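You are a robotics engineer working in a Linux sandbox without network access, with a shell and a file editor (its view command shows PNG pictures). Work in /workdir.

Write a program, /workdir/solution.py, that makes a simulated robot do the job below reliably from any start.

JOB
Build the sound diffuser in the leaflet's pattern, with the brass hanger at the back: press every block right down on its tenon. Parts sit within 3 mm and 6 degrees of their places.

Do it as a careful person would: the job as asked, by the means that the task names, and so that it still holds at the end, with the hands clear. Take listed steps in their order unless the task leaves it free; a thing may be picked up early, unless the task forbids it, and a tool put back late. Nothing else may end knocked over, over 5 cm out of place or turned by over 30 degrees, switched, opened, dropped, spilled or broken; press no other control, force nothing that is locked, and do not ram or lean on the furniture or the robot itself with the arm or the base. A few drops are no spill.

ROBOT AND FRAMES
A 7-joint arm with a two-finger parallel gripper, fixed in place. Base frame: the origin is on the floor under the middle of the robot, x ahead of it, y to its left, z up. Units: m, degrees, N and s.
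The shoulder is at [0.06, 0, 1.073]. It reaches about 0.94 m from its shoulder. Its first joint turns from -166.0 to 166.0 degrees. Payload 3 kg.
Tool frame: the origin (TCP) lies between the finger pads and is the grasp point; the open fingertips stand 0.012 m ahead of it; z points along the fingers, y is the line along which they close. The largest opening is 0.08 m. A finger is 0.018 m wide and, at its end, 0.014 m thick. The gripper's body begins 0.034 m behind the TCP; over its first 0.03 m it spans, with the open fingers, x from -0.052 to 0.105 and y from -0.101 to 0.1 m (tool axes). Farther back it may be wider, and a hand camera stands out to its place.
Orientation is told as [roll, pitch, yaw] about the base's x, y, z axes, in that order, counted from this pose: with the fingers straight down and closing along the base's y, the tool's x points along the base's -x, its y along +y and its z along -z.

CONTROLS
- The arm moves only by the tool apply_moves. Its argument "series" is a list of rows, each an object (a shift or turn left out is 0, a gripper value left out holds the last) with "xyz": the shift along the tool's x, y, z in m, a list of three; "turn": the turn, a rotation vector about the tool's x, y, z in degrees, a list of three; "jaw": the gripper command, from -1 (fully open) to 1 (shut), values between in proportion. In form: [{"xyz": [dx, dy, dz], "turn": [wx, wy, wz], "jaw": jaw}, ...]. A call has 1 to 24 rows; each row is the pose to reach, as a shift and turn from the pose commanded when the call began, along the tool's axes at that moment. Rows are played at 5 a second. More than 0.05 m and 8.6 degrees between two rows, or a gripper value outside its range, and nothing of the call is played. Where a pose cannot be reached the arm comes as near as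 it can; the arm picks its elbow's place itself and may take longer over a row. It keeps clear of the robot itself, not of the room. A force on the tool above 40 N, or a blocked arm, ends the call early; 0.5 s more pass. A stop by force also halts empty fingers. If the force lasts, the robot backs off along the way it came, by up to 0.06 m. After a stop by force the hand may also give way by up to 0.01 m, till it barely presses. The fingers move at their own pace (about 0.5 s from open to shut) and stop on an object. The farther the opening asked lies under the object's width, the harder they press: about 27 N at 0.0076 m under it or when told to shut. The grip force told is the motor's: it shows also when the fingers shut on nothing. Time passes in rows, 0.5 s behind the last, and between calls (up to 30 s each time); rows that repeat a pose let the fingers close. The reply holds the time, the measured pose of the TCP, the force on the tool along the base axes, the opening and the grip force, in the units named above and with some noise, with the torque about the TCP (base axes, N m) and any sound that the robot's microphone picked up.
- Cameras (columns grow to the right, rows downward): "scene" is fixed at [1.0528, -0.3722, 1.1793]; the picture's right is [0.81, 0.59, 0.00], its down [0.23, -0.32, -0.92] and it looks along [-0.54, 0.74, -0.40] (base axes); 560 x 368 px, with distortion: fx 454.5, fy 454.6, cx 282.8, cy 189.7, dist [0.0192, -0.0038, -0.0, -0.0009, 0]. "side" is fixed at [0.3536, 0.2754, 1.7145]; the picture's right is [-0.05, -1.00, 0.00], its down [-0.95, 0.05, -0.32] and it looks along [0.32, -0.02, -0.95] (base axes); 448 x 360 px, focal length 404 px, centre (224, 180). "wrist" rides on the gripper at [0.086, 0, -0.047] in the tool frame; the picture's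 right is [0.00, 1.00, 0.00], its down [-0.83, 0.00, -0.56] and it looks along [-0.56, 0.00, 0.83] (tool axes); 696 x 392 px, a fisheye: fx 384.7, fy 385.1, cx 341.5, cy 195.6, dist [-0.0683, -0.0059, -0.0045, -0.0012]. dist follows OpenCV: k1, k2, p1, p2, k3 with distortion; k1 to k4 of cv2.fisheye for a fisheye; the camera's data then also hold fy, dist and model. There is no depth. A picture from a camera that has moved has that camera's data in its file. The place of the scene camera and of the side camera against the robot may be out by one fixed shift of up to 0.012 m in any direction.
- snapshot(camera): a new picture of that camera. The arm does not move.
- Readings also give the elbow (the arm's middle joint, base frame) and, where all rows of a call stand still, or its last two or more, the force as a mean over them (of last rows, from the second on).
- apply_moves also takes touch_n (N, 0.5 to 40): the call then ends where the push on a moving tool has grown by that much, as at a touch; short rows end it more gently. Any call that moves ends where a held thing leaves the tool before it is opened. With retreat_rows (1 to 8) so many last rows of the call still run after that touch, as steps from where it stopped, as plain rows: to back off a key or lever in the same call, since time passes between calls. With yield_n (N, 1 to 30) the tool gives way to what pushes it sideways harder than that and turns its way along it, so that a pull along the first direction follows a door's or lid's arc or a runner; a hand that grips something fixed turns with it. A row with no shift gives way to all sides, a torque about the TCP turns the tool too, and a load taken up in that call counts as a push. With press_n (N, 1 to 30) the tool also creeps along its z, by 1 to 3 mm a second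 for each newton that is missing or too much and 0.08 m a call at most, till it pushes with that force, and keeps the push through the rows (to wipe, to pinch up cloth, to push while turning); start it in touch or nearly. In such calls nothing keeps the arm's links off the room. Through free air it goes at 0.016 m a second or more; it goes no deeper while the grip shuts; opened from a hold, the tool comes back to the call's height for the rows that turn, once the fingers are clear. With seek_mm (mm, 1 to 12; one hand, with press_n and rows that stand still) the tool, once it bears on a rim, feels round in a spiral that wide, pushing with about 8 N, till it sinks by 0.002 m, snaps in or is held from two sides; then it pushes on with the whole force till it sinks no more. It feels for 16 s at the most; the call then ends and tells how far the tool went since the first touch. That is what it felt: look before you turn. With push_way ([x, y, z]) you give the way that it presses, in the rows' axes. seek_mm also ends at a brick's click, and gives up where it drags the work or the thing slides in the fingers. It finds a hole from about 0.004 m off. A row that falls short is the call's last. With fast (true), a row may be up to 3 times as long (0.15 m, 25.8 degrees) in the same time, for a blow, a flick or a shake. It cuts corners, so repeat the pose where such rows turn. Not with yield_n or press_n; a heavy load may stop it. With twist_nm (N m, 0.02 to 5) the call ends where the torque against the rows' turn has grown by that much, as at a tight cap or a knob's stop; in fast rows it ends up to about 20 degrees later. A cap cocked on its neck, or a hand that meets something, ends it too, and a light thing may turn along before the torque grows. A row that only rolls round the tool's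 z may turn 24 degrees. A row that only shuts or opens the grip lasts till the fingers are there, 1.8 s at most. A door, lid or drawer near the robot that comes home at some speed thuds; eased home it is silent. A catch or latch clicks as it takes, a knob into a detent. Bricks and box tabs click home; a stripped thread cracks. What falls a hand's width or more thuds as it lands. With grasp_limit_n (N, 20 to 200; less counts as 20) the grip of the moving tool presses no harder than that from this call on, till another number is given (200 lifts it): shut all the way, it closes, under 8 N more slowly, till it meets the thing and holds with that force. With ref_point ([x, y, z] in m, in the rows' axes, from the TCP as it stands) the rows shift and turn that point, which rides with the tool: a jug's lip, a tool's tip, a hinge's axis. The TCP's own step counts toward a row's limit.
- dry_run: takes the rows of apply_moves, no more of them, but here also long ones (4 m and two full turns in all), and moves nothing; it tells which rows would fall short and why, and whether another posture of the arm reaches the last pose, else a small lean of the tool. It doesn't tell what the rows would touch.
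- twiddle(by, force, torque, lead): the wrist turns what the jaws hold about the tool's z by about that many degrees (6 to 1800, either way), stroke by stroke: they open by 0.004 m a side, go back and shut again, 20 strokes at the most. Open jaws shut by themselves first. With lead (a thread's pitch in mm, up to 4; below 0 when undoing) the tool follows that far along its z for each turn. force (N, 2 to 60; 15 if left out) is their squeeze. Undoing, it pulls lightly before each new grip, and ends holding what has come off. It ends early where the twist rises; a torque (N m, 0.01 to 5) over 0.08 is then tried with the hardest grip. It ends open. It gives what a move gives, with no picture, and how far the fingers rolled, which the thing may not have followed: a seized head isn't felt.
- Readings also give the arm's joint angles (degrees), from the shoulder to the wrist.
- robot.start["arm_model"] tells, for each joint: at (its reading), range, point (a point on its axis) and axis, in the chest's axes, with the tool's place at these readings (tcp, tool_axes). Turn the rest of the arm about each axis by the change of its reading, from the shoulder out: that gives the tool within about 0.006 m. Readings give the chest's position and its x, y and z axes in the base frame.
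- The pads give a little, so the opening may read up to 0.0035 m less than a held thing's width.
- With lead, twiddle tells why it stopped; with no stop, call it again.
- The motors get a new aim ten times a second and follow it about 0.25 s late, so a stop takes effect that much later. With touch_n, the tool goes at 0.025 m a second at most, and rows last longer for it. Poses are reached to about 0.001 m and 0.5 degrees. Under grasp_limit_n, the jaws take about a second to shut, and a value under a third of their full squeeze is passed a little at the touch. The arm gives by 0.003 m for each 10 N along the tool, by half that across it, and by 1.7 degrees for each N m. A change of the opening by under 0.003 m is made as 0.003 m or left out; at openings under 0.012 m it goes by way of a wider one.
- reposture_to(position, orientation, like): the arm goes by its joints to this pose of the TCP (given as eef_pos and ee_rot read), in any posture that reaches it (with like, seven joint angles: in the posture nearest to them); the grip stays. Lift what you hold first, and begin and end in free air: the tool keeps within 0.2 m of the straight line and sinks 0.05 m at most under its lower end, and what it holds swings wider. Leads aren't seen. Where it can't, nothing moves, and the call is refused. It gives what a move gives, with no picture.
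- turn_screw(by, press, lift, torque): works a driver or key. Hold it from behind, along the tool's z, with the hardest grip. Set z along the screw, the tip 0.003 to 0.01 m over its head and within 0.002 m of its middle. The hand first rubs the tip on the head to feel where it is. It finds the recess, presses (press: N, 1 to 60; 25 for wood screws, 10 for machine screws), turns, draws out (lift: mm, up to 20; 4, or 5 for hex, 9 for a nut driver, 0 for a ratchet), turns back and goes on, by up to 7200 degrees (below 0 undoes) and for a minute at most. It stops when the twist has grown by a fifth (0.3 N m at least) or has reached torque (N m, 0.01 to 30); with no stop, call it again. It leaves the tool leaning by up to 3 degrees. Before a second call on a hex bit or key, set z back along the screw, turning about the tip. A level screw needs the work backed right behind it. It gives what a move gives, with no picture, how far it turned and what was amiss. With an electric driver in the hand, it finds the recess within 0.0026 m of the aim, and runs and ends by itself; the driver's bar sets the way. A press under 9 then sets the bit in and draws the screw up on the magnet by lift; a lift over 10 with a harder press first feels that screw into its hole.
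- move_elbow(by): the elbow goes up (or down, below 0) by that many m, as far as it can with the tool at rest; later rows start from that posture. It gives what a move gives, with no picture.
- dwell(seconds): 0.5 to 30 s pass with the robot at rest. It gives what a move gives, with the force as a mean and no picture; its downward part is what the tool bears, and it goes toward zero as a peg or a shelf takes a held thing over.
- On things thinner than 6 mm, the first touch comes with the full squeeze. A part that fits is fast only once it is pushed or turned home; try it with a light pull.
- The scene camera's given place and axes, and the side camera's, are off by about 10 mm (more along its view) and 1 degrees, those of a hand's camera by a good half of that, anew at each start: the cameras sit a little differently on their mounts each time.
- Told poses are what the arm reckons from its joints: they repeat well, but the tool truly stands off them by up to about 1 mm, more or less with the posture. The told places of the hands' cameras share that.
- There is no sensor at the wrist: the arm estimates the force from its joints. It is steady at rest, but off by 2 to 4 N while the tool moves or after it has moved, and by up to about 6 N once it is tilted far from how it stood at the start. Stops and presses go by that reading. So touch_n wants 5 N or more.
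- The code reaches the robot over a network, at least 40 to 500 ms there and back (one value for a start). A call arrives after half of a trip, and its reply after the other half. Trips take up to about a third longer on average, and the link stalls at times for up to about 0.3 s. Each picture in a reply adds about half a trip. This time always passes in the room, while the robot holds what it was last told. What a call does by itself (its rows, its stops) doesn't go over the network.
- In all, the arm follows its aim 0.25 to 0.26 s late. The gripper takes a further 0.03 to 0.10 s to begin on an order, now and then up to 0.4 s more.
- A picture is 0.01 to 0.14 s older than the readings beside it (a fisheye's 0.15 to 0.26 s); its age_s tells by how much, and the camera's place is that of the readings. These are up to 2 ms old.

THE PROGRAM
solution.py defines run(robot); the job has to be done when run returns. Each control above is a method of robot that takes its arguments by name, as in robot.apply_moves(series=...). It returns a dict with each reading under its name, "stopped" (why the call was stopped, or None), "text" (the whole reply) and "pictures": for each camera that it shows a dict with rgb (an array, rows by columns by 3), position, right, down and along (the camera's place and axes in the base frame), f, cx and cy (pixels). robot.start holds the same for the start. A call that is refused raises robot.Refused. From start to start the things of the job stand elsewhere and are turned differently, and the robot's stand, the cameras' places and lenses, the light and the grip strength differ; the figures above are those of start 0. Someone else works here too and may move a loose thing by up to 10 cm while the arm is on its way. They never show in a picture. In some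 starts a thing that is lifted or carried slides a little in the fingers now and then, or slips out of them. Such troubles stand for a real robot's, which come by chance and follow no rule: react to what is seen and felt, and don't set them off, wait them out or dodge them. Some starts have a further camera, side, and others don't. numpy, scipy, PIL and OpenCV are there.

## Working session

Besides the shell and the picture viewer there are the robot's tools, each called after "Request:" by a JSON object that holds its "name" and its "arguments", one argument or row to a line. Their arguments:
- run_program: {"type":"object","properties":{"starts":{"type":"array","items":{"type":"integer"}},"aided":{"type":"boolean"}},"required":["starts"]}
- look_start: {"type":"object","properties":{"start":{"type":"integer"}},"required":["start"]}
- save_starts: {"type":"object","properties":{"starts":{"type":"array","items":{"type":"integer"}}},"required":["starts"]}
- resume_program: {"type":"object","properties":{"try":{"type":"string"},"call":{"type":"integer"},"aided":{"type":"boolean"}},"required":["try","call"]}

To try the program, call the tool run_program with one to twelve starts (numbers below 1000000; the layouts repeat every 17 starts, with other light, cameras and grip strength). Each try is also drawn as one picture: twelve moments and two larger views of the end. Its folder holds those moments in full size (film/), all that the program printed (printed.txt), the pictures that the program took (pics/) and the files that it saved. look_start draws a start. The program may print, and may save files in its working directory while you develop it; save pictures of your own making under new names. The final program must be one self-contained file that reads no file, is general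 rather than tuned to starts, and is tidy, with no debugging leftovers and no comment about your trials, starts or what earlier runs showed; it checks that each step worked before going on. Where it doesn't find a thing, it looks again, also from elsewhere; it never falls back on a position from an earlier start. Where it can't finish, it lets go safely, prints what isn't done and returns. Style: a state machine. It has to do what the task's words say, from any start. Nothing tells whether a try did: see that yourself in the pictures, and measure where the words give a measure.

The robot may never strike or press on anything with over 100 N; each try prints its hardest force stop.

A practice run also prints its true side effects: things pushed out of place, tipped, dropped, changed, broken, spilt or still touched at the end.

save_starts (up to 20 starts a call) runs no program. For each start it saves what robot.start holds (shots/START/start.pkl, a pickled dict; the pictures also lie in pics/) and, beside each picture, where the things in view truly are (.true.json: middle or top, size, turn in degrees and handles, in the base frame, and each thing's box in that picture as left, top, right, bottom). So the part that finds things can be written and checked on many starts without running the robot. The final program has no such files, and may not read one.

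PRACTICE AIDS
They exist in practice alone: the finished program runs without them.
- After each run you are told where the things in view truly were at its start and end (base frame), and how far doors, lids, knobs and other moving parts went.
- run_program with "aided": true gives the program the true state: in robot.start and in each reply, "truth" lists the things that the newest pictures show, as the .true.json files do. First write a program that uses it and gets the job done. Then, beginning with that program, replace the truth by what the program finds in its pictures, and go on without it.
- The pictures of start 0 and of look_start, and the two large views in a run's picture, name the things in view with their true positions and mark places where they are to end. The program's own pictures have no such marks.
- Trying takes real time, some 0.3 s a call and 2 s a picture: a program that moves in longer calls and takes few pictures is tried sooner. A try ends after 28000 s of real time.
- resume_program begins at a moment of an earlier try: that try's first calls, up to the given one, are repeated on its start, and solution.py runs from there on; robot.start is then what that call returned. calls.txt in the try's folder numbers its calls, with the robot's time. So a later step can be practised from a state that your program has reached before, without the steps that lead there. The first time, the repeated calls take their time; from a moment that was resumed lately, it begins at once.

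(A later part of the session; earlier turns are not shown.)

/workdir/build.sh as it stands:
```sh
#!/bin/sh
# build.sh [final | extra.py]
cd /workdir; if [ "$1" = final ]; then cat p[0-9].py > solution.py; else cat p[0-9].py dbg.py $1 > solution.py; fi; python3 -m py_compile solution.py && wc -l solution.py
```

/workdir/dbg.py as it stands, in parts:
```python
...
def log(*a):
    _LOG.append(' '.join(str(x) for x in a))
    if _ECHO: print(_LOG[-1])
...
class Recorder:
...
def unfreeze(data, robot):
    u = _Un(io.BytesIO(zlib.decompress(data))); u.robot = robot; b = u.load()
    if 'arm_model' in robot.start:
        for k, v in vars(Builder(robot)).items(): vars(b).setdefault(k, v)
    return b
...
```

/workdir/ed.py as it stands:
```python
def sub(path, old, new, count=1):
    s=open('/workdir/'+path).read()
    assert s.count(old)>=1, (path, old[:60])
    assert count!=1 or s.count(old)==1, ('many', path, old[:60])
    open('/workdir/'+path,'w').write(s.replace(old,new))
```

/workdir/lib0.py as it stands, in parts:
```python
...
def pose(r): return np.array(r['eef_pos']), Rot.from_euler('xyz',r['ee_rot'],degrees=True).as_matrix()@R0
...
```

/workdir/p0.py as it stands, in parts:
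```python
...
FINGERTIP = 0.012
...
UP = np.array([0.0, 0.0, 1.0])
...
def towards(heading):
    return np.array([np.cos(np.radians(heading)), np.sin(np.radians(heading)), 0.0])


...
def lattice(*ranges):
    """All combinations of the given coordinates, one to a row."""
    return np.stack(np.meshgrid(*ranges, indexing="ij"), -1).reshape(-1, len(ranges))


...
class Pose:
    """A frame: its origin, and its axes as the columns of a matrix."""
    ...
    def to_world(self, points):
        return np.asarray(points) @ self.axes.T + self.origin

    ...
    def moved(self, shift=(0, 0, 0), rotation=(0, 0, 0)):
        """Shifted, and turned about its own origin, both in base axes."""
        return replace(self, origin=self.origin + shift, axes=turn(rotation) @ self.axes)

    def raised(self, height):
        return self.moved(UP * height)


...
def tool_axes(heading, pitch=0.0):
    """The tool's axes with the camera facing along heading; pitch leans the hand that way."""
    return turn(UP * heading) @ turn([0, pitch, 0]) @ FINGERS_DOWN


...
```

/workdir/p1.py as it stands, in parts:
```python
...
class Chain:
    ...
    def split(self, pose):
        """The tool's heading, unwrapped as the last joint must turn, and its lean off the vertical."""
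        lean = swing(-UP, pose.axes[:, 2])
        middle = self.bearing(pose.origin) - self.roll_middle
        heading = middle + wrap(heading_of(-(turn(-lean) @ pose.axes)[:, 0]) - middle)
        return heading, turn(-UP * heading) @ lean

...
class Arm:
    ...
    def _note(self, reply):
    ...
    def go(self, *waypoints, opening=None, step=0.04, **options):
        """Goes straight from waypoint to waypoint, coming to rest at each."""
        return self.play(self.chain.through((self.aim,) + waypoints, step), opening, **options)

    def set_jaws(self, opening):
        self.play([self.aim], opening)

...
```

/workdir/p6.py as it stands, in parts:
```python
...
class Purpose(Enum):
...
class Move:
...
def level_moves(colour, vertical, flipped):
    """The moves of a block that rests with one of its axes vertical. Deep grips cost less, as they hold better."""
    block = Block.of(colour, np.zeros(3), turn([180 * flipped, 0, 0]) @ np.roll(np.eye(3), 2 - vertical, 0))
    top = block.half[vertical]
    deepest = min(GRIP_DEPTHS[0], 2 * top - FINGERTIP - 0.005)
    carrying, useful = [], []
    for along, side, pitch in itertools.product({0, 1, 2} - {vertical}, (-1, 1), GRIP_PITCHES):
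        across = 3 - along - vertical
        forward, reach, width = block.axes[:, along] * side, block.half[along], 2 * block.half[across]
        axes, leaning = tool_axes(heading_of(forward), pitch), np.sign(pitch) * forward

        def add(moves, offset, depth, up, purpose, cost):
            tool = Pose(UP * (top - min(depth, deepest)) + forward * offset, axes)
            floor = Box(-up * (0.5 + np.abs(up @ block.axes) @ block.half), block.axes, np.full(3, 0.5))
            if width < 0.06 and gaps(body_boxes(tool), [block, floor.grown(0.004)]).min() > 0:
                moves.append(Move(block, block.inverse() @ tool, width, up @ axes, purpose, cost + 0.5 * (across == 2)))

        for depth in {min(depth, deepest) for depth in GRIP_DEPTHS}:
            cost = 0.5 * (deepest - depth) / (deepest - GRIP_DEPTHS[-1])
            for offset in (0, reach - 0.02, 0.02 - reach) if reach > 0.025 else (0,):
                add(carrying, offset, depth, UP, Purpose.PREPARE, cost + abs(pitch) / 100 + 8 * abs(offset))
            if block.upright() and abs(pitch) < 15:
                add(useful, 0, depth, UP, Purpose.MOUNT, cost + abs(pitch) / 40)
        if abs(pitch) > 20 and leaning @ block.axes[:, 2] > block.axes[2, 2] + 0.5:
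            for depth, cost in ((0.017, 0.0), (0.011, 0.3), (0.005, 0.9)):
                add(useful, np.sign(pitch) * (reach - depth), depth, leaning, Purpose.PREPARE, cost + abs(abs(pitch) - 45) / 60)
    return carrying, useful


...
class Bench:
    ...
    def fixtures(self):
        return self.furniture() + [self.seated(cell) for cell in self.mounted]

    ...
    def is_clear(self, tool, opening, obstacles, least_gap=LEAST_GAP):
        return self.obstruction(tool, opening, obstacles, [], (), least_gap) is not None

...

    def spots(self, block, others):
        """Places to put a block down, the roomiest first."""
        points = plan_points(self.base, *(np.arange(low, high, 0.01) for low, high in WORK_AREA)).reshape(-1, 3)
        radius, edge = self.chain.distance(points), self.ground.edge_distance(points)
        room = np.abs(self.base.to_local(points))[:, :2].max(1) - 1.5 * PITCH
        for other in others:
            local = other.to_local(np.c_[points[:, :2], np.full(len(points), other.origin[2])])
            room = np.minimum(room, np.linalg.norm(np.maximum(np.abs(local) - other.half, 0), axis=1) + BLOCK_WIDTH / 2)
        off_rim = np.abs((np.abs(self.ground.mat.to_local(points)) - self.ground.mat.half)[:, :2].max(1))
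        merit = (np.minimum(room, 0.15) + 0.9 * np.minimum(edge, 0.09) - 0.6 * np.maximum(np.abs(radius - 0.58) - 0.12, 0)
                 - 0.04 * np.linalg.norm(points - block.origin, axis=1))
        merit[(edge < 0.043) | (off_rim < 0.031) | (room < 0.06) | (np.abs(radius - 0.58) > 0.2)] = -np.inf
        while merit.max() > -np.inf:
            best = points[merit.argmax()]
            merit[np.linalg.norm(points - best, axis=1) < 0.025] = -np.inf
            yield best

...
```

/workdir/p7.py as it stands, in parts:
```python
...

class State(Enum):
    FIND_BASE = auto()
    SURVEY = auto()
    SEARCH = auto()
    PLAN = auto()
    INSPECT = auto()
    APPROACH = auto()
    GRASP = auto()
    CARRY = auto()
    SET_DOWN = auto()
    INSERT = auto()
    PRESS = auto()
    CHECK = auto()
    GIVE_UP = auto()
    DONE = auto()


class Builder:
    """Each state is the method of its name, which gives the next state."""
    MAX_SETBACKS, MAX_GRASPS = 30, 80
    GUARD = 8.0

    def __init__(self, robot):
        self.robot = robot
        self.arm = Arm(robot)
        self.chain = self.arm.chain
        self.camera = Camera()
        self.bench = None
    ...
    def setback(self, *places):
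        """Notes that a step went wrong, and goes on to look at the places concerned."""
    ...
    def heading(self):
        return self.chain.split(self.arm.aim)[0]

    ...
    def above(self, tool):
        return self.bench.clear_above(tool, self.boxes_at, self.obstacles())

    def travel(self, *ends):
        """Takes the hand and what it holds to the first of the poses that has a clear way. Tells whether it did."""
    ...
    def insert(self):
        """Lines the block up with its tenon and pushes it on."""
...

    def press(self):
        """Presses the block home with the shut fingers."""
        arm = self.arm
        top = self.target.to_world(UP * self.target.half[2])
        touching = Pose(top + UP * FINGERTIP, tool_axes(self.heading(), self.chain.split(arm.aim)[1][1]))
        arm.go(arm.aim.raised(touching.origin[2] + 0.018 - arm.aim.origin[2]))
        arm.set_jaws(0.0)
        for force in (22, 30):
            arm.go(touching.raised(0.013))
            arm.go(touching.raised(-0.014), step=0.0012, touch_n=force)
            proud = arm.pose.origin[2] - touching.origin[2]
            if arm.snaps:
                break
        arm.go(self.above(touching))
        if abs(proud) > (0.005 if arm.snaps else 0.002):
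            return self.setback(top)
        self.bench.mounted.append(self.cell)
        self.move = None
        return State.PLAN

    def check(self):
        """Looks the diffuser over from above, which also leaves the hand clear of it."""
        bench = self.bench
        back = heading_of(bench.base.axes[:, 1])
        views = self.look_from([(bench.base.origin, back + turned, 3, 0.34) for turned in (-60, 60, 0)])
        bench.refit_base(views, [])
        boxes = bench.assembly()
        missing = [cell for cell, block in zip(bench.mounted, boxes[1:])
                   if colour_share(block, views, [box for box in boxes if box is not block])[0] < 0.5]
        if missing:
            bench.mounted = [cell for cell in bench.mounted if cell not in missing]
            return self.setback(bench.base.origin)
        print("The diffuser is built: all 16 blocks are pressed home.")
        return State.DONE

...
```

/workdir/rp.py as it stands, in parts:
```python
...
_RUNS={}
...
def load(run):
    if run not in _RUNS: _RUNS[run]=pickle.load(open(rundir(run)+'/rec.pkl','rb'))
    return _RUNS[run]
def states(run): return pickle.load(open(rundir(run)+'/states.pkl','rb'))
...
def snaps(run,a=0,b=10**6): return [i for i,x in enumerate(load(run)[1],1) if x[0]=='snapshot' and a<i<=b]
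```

```bash
cd /workdir
grep -n -B12 -A3 "SETBACK [12]" runs/015_start121/log.txt | cut -c1-200 | head -50
cat > t_press.py <<'E'
exec(open('/workdir/rp.py').read())
import re
rows=[]
for d in sorted(glob.glob('/workdir/runs/01[45]_*')):
    run=d.split('/')[-1]; start,rec=pickle.load(open(d+'/rec.pkl','rb')); _RUNS[run]=(start,rec)
    S=pickle.load(open(d+'/states.pkl','rb'))
    for k,(n,name,data) in enumerate(S):
        if name!='press': continue
        class R: start={}
        b=unfreeze(data,R); end=S[k+1][0]
        lean=b.chain.split(b.arm.aim)[1]
        top=b.target.to_world(UP*b.target.half[2])
        ins=[x for x in rec[S[k-1][0]:n] if x[0]=='apply_moves']
        seek=any('seek_mm' in x[1] for x in ins); presnap=b.arm.snaps
        P=[(x[1]['touch_n'],'snap' in x[2]['text'],(x[2]['eef_pos'][2]-top[2]-.012)*1000,'passed' in (x[2]['stopped'] or '')) for x in rec[n:end] if x[1].get('touch_n',0)>20]
        rows.append((run,n,b.target.colour,b.cell,lean[1],lean[0],seek,presnap,P))
    del _RUNS[run]
pickle.dump(rows,open('/tmp/press.pkl','wb'))
for lo,hi in((0,4),(4,20)):
    R=[r for r in rows if lo<=abs(r[4])<hi]
    print('lean',lo,hi,'n',len(R),'presnap',sum(r[7]>0 for r in R),'first',sum(r[7]==0 and r[8][0][1] for r in R),'second',sum(len(r[8])>1 and r[8][1][1] for r in R),'none',sum(len(r[8])>1 and not r[8][1][1] for r in R),'40N',sum(any(p[3] for p in r[8]) for r in R))
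for r in rows:
    if len(r[8])>1 or any(p[3] for p in r[8]): print(r[0],r[1],r[2],r[3],'lean %.1f %.1f'%r[4:6],'seek',r[6],'pre',r[7],[(p[0],p[1],round(p[2],1),p[3]) for p in r[8]])
E
OMP_NUM_THREADS=1 python3 t_press.py
```

```text
19-APPROACH>GRASP #62 6s q[-10 75 8 58] 
20-GRASP>CARRY #66 8s q[-8 72 8 50] 
21-    hand [-0.1 0.1 2.0] d[-0.3 0.1 -0.9] rot[-0.3 0.2 -0.2] ev0.71
22-CARRY>SET_DOWN #69 9s q[-12 83 13 48] to None [400 -120 1]
23-    hand [-0.1 0.2 2.1] d[0.0 0.1 0.1] rot[-0.1 -0.2 -0.2] ev0.75
24-     call 73 apply_moves {'touch_n': 6} z0.7703 F [-0.1 -0.5 -0.1] w0.0446 stopped in row 5: touch
25-SET_DOWN>PLAN #75 10s q[-13 83 10 55] 
26-PLAN>APPROACH #75 1s q[-13 83 10 55] MOUNT black [245 80 -3] h48 p0 cost0.0
27-APPROACH>GRASP #78 5s q[-10 58 9 66] 
28-GRASP>CARRY #82 8s q[-8 53 9 58] 
29-    hand [-0.1 0.1 0.6] d[-0.1 0.1 -1.2] rot[0.4 -0.1 -0.2] ev0.68
30-     call 85 apply_moves {} z0.8316 F [-1.1 -0.6 -0.9] w0.0000 stopped in row 7: the held thing left the tool; the commanded pose is now the measured one
31:    SETBACK 1 at line carry1758
32-CARRY>SEARCH #85 7s q[-9 88 9 47] 
33-SEARCH>PLAN #97 24s q[17 86 -12 63] lacking [] o[167 -80 35] o[245 -80 35] c[-165 0 22] c[-166 -80 22] b[154 -11 -3] o_?[-329 14 5] c[-244 -80 22] o_?[-255 107 4] c_?[-231 -14 5] t[245 0 10] t_?[-3
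34-PLAN>APPROACH #97 1s q[17 86 -12 63] MOUNT black [136 68 -3] h124 p12 cost0.8
35-APPROACH>GRASP #100 7s q[14 85 -26 55] 
36-GRASP>CARRY #104 8s q[11 82 -30 45] 
37-    hand [-1.3 0.2 5.6] d[-0.3 0.2 -0.7] rot[-0.1 -0.4 -0.0] ev0.67
38-CARRY>INSERT #107 11s q[8 108 -8 55] to (2, 1) [-24 -24 15]
39-    hand [-1.2 0.1 5.4] d[0.1 -0.1 -0.2] rot[-0.0 -1.0 0.1] ev0.67
40-    base d[0.6 0.3] yaw-0.00 sup0.96
41-     call 111 apply_moves {'touch_n': 12} z0.7884 F [-1.9 -0.2 5.2] w0.0448 
42-INSERT>PRESS #112 21s q[7 106 -9 50] 
43-     call 116 apply_moves {'touch_n': 22} z0.8113 F [-2.0 -1.5 4.3] w0.0000 stopped in row 18: touch
44-     call 118 apply_moves {'touch_n': 30} z0.8113 F [-1.4 -0.6 4.9] w0.0000 stopped in row 20: touch
45:    SETBACK 2 at line press1823
46-PRESS>SEARCH #119 18s q[8 106 -7 60] 
47-SEARCH>PLAN #129 21s q[13 114 -7 52] lacking [] o[166 -80 35] o[244 -80 35] c[-166 -0 22] c[-166 -80 22] b[153 -11 -3] o_?[-330 14 5] c[-244 -80 22] o_?[-255 107 4] c_?[-231 -14 5] t[244 -0 10] t_?
48-PLAN>APPROACH #129 1s q[13 114 -7 52] PARK orange [166 -80 35] h132 p0 cost0.0
lean 0 4 n 246 presnap 22 first 222 second 2 none 0 40N 10
lean 4 20 n 52 presnap 2 first 42 second 4 none 4 40N 0
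014_start0 308 teal (1, 3) lean 12.2 -0.3 seek True pre 0 [(22, False, np.float64(2.0), False), (30, True, np.float64(1.1), False)]
014_start12 380 cream (3, 3) lean -0.1 -0.0 seek False pre 0 [(22, True, np.float64(0.8), True)]
014_start12 465 orange (3, 1) lean -0.1 0.4 seek False pre 0 [(22, True, np.float64(0.7), True)]
014_start13 148 black (3, 2) lean 13.0 -0.3 seek False pre 0 [(22, False, np.float64(3.1), False), (30, True, np.float64(2.3), False)]
014_start15 194 teal (3, 0) lean 11.9 0.3 seek False pre 0 [(22, False, np.float64(3.0), False), (30, True, np.float64(2.1), False)]
014_start8 49 black (0, 3) lean -0.1 -0.0 seek False pre 0 [(22, False, np.float64(1.8), False), (30, True, np.float64(0.6), False)]
014_start8 373 cream (2, 0) lean 0.1 0.2 seek False pre 0 [(22, True, np.float64(0.5), True)]
014_start8 501 orange (2, 3) lean -0.1 0.4 seek False pre 0 [(22, True, np.float64(0.6), True)]
015_start103 203 black (3, 2) lean -13.0 0.1 seek False pre 0 [(22, False, np.float64(2.5), False), (30, False, np.float64(2.3), False)]
015_start104 582 orange (2, 3) lean -0.3 -0.3 seek False pre 0 [(22, True, np.float64(0.8), True)]
015_start106 485 cream (0, 2) lean -0.2 -0.1 seek False pre 0 [(22, True, np.float64(1.0), True)]
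015_start108 302 teal (2, 2) lean -0.7 -0.3 seek False pre 0 [(22, True, np.float64(1.1), True)]
015_start109 172 teal (3, 0) lean 11.2 0.2 seek False pre 0 [(22, False, np.float64(2.9), False), (30, False, np.float64(3.0), False)]
015_start109 339 cream (3, 3) lean -0.2 0.5 seek False pre 0 [(22, True, np.float64(0.5), True)]
015_start111 358 cream (3, 3) lean -0.4 0.2 seek False pre 0 [(22, True, np.float64(0.8), True)]
015_start111 454 orange (0, 0) lean -0.0 -0.0 seek False pre 0 [(22, True, np.float64(0.5), True)]
015_start112 54 black (3, 2) lean 0.1 0.5 seek True pre 0 [(22, False, np.float64(1.8), False), (30, True, np.float64(0.4), False)]
015_start121 112 black (2, 1) lean 13.4 -0.1 seek False pre 0 [(22, False, np.float64(3.5), False), (30, False, np.float64(3.5), False)]
015_start126 170 teal (3, 0) lean 12.3 0.4 seek False pre 0 [(22, False, np.float64(3.2), False), (30, True, np.float64(2.3), False)]
015_start129 313 teal (1, 3) lean 8.5 2.4 seek False pre 0 [(22, False, np.float64(2.9), False), (30, False, np.float64(3.0), False)]
```

```bash
cd /workdir; sed -n 1706,1720p solution.py; grep -n -B9 -A4 "SETBACK" runs/015_start106/log.txt | cut -c1-260; grep -B1 -A3 "SETBACK" runs/015_start126/log.txt | cut -c1-260;  grep -B3 -A3 "SETBACK" runs/015_start108/log.txt | cut -c1-260
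```

```text
        poses = [self.above(move.tool.moved(-back * move.tool.axes[:, 2])) for back in (0.07, 0.03, 0)]
        if not self.travel(*sorted(poses, key=lambda pose: self.chain.posture(pose) is None)):
            return self.setback(block.origin)
        self.arm.set_jaws(MAX_OPENING)
        view = self.look()
        others = bench.assembly() + bench.others(block)
        seen = fit(block, outline_of(others, 14), [view], freedom_of(0.005, 0.005, yaw=6))
        if evidence(seen, [view], others) < (0.2 if self.just_searched else 0.35):
            return self.setback(block.origin)
        for other in [] if self.just_searched else bench.others(block):
            share, count = colour_share(other, [view], bench.assembly() + bench.others(other))
            if count >= 12 and share < 0.5:
                return self.setback(other.origin)
        self.just_searched = False
        block.move_to(seen)
96-PLAN>APPROACH #219 1s q[-11 101 9 47] PREPARE teal_ [-317 -105 4] h114 p-25 cost1.6
97-APPROACH>GRASP #223 6s q[18 156 66 19] 
98-GRASP>CARRY #228 8s q[18 141 100 10] 
99-    hand [-10.9 -0.5 15.3] d[0.3 -0.5 -1.3] rot[0.3 -0.2 0.0] ev0.75
100-CARRY>SET_DOWN #231 11s q[-10 70 -6 114] to None [-430 -120 2]
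101-    hand [-11.1 -0.8 15.5] d[-0.2 -0.3 0.3] rot[-0.1 0.3 0.0] ev0.75
102-     call 235 apply_moves {'touch_n': 6} z0.7842 F [0.2 -0.1 2.1] w0.0447 stopped in row 5: touch
103-SET_DOWN>PLAN #237 11s q[-8 73 -9 121] 
104-PLAN>APPROACH #237 1s q[-8 73 -9 121] MOUNT teal [-430 -119 2] h104 p0 cost0.0
105:    SETBACK 1 at line approach1718
106-APPROACH>SEARCH #240 5s q[-6 135 2 34] 
107-SEARCH>PLAN #251 17s q[-18 133 -3 48] lacking [] c[-169 -0 22] c[-169 -80 22] o[242 -77 35] o[-248 79 35] t_[-150 125 4] o[-325 -1 34] c_?[-245 -15 5] o[-403 138 26] c[230 81 22] t[-430 -119 2]
108-PLAN>APPROACH #251 1s q[-18 133 -3 48] MOUNT teal [-430 -119 2] h104 p0 cost0.0
109-APPROACH>GRASP #254 5s q[-6 135 2 34] 
--
138-PLAN>APPROACH #308 1s q[5 135 41 39] PREPARE teal_ [-431 -119 -4] h165 p44 cost1.3
139-APPROACH>GRASP #313 7s q[17 113 -45 77] 
140-GRASP>CARRY #318 7s q[11 115 -54 65] 
141-    hand [3.7 -0.5 18.6] d[0.0 -0.5 -0.9] rot[0.4 -0.0 0.1] ev0.78
142-CARRY>SET_DOWN #322 13s q[2 138 144 23] to None [-430 -120 1]
143-    hand [3.6 -0.4 18.7] d[-0.1 0.1 0.1] rot[-0.1 0.1 -0.1] ev0.77
144-     call 326 apply_moves {'touch_n': 6} z0.7830 F [-0.9 -1.1 1.5] w0.0447 stopped in row 4: touch
145-SET_DOWN>PLAN #328 10s q[7 141 131 15] 
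146-PLAN>APPROACH #328 0s q[7 141 131 15] MOUNT teal [-430 -119 1] h105 p0 cost0.5
147:    SETBACK 2 at line approach1718
148-APPROACH>SEARCH #331 4s q[-8 135 3 34] 
149-SEARCH>PLAN #344 17s q[-25 131 -2 48] lacking [] c[-167 -79 23] o[243 -78 35] o[-245 81 35] o[-323 1 34] c_?[-243 -13 5] o[-399 141 26] c[233 77 22] c[403 -7 16]L3 t[-430 -119 1]
150-PLAN>APPROACH #344 1s q[-25 131 -2 48] MOUNT teal [-430 -119 1] h195 p0 cost0.5
151-APPROACH>GRASP #347 5s q[-14 135 5 34] 
PLAN>APPROACH #216 1s q[2 113 -1 42] PARK orange [-244 79 35] h40 p0 cost0.0
    SETBACK 1 at line approach1718
APPROACH>SEARCH #219 5s q[9 107 -6 45] 
SEARCH>PLAN #229 21s q[3 124 -3 50] lacking [] c[-166 -81 22] o[244 -79 35] c[-244 -81 22] o[-244 79 35] c[-244 -1 22] t[-166 79 10] o_?[-319 40 5] o[401 -110 27] c[-134 -25 22]
PLAN>APPROACH #229 1s q[3 124 -3 50] PARK orange [-244 79 35] h130 p0 cost0.0
PLAN>APPROACH #139 2s q[13 133 -7 34] MOUNT teal [245 2 10] h45 p12 cost0.8
APPROACH>GRASP #142 6s q[-6 74 -3 69] 
     call 145 apply_moves {'touch_n': 8.0} z0.8164 F [0.3 -0.5 2.1] w0.0568 stopped in row 3: touch
    SETBACK 1 at line grasp1732
GRASP>SEARCH #145 6s q[-6 78 -4 60] 
SEARCH>PLAN #156 26s q[0 88 -2 62] lacking [] c[-165 -1 23] c[-164 -80 23] o[246 -78 35] t_[147 100 4] c[-242 -81 23] o[-243 79 35] o[-321 -2 35] t[-165 79 10] c_?[-245 -11 5] t[-320 -81 10] o[400 -89 27] t[305 -1 9]
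PLAN>APPROACH #156 2s q[0 88 -2 62] MOUNT teal [305 -1 9] h43 p0 cost0.0
```

```bash
cd /workdir; mkdir -p bak2; cp p?.py bak2/; cat ed.py; cat > /tmp/e.py <<'E'
import sys; sys.path.insert(0,'/workdir')
from ed import sub
s=open('/workdir/p7.py').read()
old=s[s.index('    def press(self):'):s.index('    def check(self):')]
sub('p7.py',old,'''    def press(self):
        """Presses the block home with the shut fingers, harder and at other spots till it snaps."""
        bench, arm = self.bench, self.arm
        top = self.target.to_world(UP * self.target.half[2])
        bench.mounted.append(self.cell)
        arm.go(self.above(arm.aim))
        arm.set_jaws(0.0)
        touching = bench.pressing(top, self.heading())
        if touching and self.travel(self.above(touching)):
            for force, aside in PRESSES:
                spot = touching.moved(aside * towards(self.heading()))
                arm.go(spot.raised(0.013))
                arm.go(spot.raised(-0.018), step=0.0012, touch_n=force)
                proud = arm.pose.origin[2] - touching.origin[2]
                if arm.snaps or proud < -0.005:
                    break
            arm.go(self.above(arm.aim))
            if -0.005 < proud < (0.005 if arm.snaps else 0.0012):
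                self.move = None
                return State.PLAN
        bench.mounted.pop()
        return self.setback(top)

''')
sub('p7.py','''

class State(Enum):''','''# The tries at pressing a block home: the force, and the spot's distance from the middle of the top.
PRESSES = ((22, 0), (30, 0), (32, 0.008), (32, -0.008))


class State(Enum):''')
sub('p6.py','''    def spots(self, block, others):''','''    def pressing(self, point, heading):
        """The most upright clear pose in which the shut fingers touch a point with their lowest part, or None."""
        changes = lattice((0, -8, 8, -16, 16), range(-180, 180, 15))
        for pitch, turned in sorted(changes, key=lambda change: np.abs(change) @ [30, 1]):
            axes = tool_axes(heading + turned, pitch)
            tool = Pose(point - axes @ [np.sign(axes[2, 0]) * -0.008 * (pitch != 0), 0, FINGERTIP], axes)
            if self.is_clear(tool.raised(0.005), 0.0, self.fixtures() + self.loose):
                return tool
        return None

    def spots(self, block, others):''')
sub('p6.py','''        if abs(pitch) > 20 and leaning''','''        if colour == "black" and pitch == 0:  # between tenons, only the fingertips get at it
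            add(carrying, 0, 0.0, UP, Purpose.PREPARE, 3.0)
        if abs(pitch) > 20 and leaning''')
E
python3 /tmp/e.py; python3 - <<'E'
exec(open('/workdir/dev.py').read())
print(tool_axes(0,10))
E
echo "RESUME=('015_start121',112)" > /tmp/x.py; ./build.sh /tmp/x.py; python3 - <<'E'
import pickle
for r,c in (('015_start121',112),('015_start103',203),('015_start109',172),('015_start129',313)):
    print([(s[0],s[1]) for s in pickle.load(open(f'/workdir/runs/{r}/states.pkl','rb')) if abs(s[0]-c)<12])
E
```

```text
def sub(path, old, new, count=1):
    s=open('/workdir/'+path).read()
    assert s.count(old)>=1, (path, old[:60])
    assert count!=1 or s.count(old)==1, ('many', path, old[:60])
    open('/workdir/'+path,'w').write(s.replace(old,new))
[[-0.9848  0.     -0.1736]
 [ 0.      1.      0.    ]
 [ 0.1736  0.     -0.9848]]
1962 solution.py
[(104, 'carry'), (107, 'insert'), (112, 'press'), (119, 'search')]
[(196, 'insert'), (203, 'press'), (210, 'search')]
[(164, 'carry'), (167, 'insert'), (172, 'press'), (179, 'search')]
[(305, 'carry'), (308, 'insert'), (313, 'press'), (320, 'search')]
```

```bash
cd /workdir; python3 - <<'E'
from ed import sub
sub('p6.py','[np.sign(axes[2, 0]) * -0.008 * (pitch != 0), 0, FINGERTIP]','[-0.008 * np.sign(pitch), 0, FINGERTIP]')
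E
cat > /tmp/x.py <<'E'
RESUME=('015_start121',112)
_ECHO=True
def SCRIPT(b):
    b.arm._note(b.robot.robot.start); b.arm.aim=b.arm.pose
    b.press()
E
./build.sh /tmp/x.py
```

```text
1966 solution.py
```

Request:
{"name": "resume_program", "arguments": {
  "try": "runs/015_start121",
  "call": 119
}}

```text
start 121: the program ran to its end; ended at 248 s after 6 calls; force stops 0; side effects: none; picture: runs/016_start121/film.png
truly, at the start (base frame, m): orange block middle [0.479, 0.585, 0.77], turned -33.0 degrees; teal block middle [0.756, 0.156, 0.775], turned -44.0 degrees; cream block middle [0.409, 0.39, 0.788], turned -48.0 degrees; black block middle [0.684, 0.213, 0.763], turned -60.0 degrees; black block middle [0.754, 0.045, 0.763], turned -47.0 degrees; cream block middle [0.354, 0.445, 0.788], turned -42.0 degrees; orange block middle [0.36, 0.572, 0.77], turned 25.0 degrees; teal block middle [0.757, 0.268, 0.775], turned -41.0 degrees; cream block middle [0.466, 0.446, 0.788], turned -45.0 degrees; black block middle [0.82, 0.109, 0.763], turned -87.0 degrees; teal block middle [0.282, 0.474, 0.77], turned 68.0 degrees; orange block middle [0.699, 0.1, 0.8], turned -48.0 degrees; teal block middle [0.513, 0.493, 0.77], turned -148.0 degrees; orange block middle [0.644, 0.155, 0.8], turned -47.0 degrees; black block middle [0.812, 0.213, 0.763], turned -42.0 degrees; cream block middle [0.41, 0.482, 0.77], turned 54.0 degrees
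truly, at the end (base frame, m): orange block middle [0.479, 0.585, 0.77], turned -33.0 degrees; teal block middle [0.756, 0.156, 0.775], turned -44.0 degrees; cream block middle [0.41, 0.39, 0.788], turned -48.0 degrees; black block middle [0.684, 0.213, 0.763], turned -60.0 degrees; black block middle [0.55, 0.397, 0.781], turned -44.0 degrees; cream block middle [0.354, 0.445, 0.788], turned -42.0 degrees; orange block middle [0.36, 0.572, 0.77], turned 25.0 degrees; teal block middle [0.782, -0.039, 0.767], turned -45.0 degrees; cream block middle [0.466, 0.446, 0.788], turned -45.0 degrees; black block middle [0.82, 0.109, 0.763], turned -87.0 degrees; teal block middle [0.282, 0.475, 0.77], turned 68.0 degrees; orange block middle [0.699, 0.1, 0.8], turned -48.0 degrees; teal block middle [0.513, 0.493, 0.77], turned -148.0 degrees; orange block middle [0.644, 0.155, 0.8], turned -47.0 degrees; black block middle [0.55, 0.329, 0.781], turned -135.0 degrees; cream block middle [0.41, 0.482, 0.77], turned 55.0 degrees
     call 5 apply_moves {'touch_n': 22} z0.8089 F [0.1 1.4 -0.3] w0.0000 stopped in row 19: touch heard: snap
PRESS>PLAN #6 11s q[10 119 -6 40] 
mounted 2 setbacks 1 grasps 4 calls 6 real 11
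```

```bash
cd /workdir
cat > inj.py <<'E'
DROP = 0.25
_rng = np.random.default_rng(int(time.time() * 1000) % 2**32 ^ os.getpid())
_left = [None]
_carry = Builder.carry
def _c(s):
    _left[0] = int(_rng.integers(2, 28)) if _rng.random() < DROP and s.setbacks < 12 else None
    r = _carry(s); _left[0] = None
    return r
Builder.carry = _c
_get = Recorder.__getattr__
def _g(s, name):
    f = _get(s, name)
    if name != 'apply_moves' or _left[0] is None: return f
    def call(**kw):
        rows = kw['series']; k = _left[0]
        if k is None or k >= len(rows):
            if k is not None: _left[0] -= len(rows)
            return f(**kw)
        _left[0] = None
        f(series=rows[:k] + [dict(r, jaw=-0.35) for r in rows[k:k + 2]])
        r = dict(f(series=[{'jaw': 1.0}])); r['stopped'] = 'injected'
        s.rec[-1][2]['stopped'] = 'injected'
        log('     INJECTED drop at z%.3f' % r['eef_pos'][2])
        return r
    return call
Recorder.__getattr__ = _g
E
sed -i 's/MAX_SETBACKS, MAX_GRASPS = 30, 80/MAX_SETBACKS, MAX_GRASPS = 30, 80/' p7.py; ./build.sh inj.py
```

```text
1987 solution.py
```

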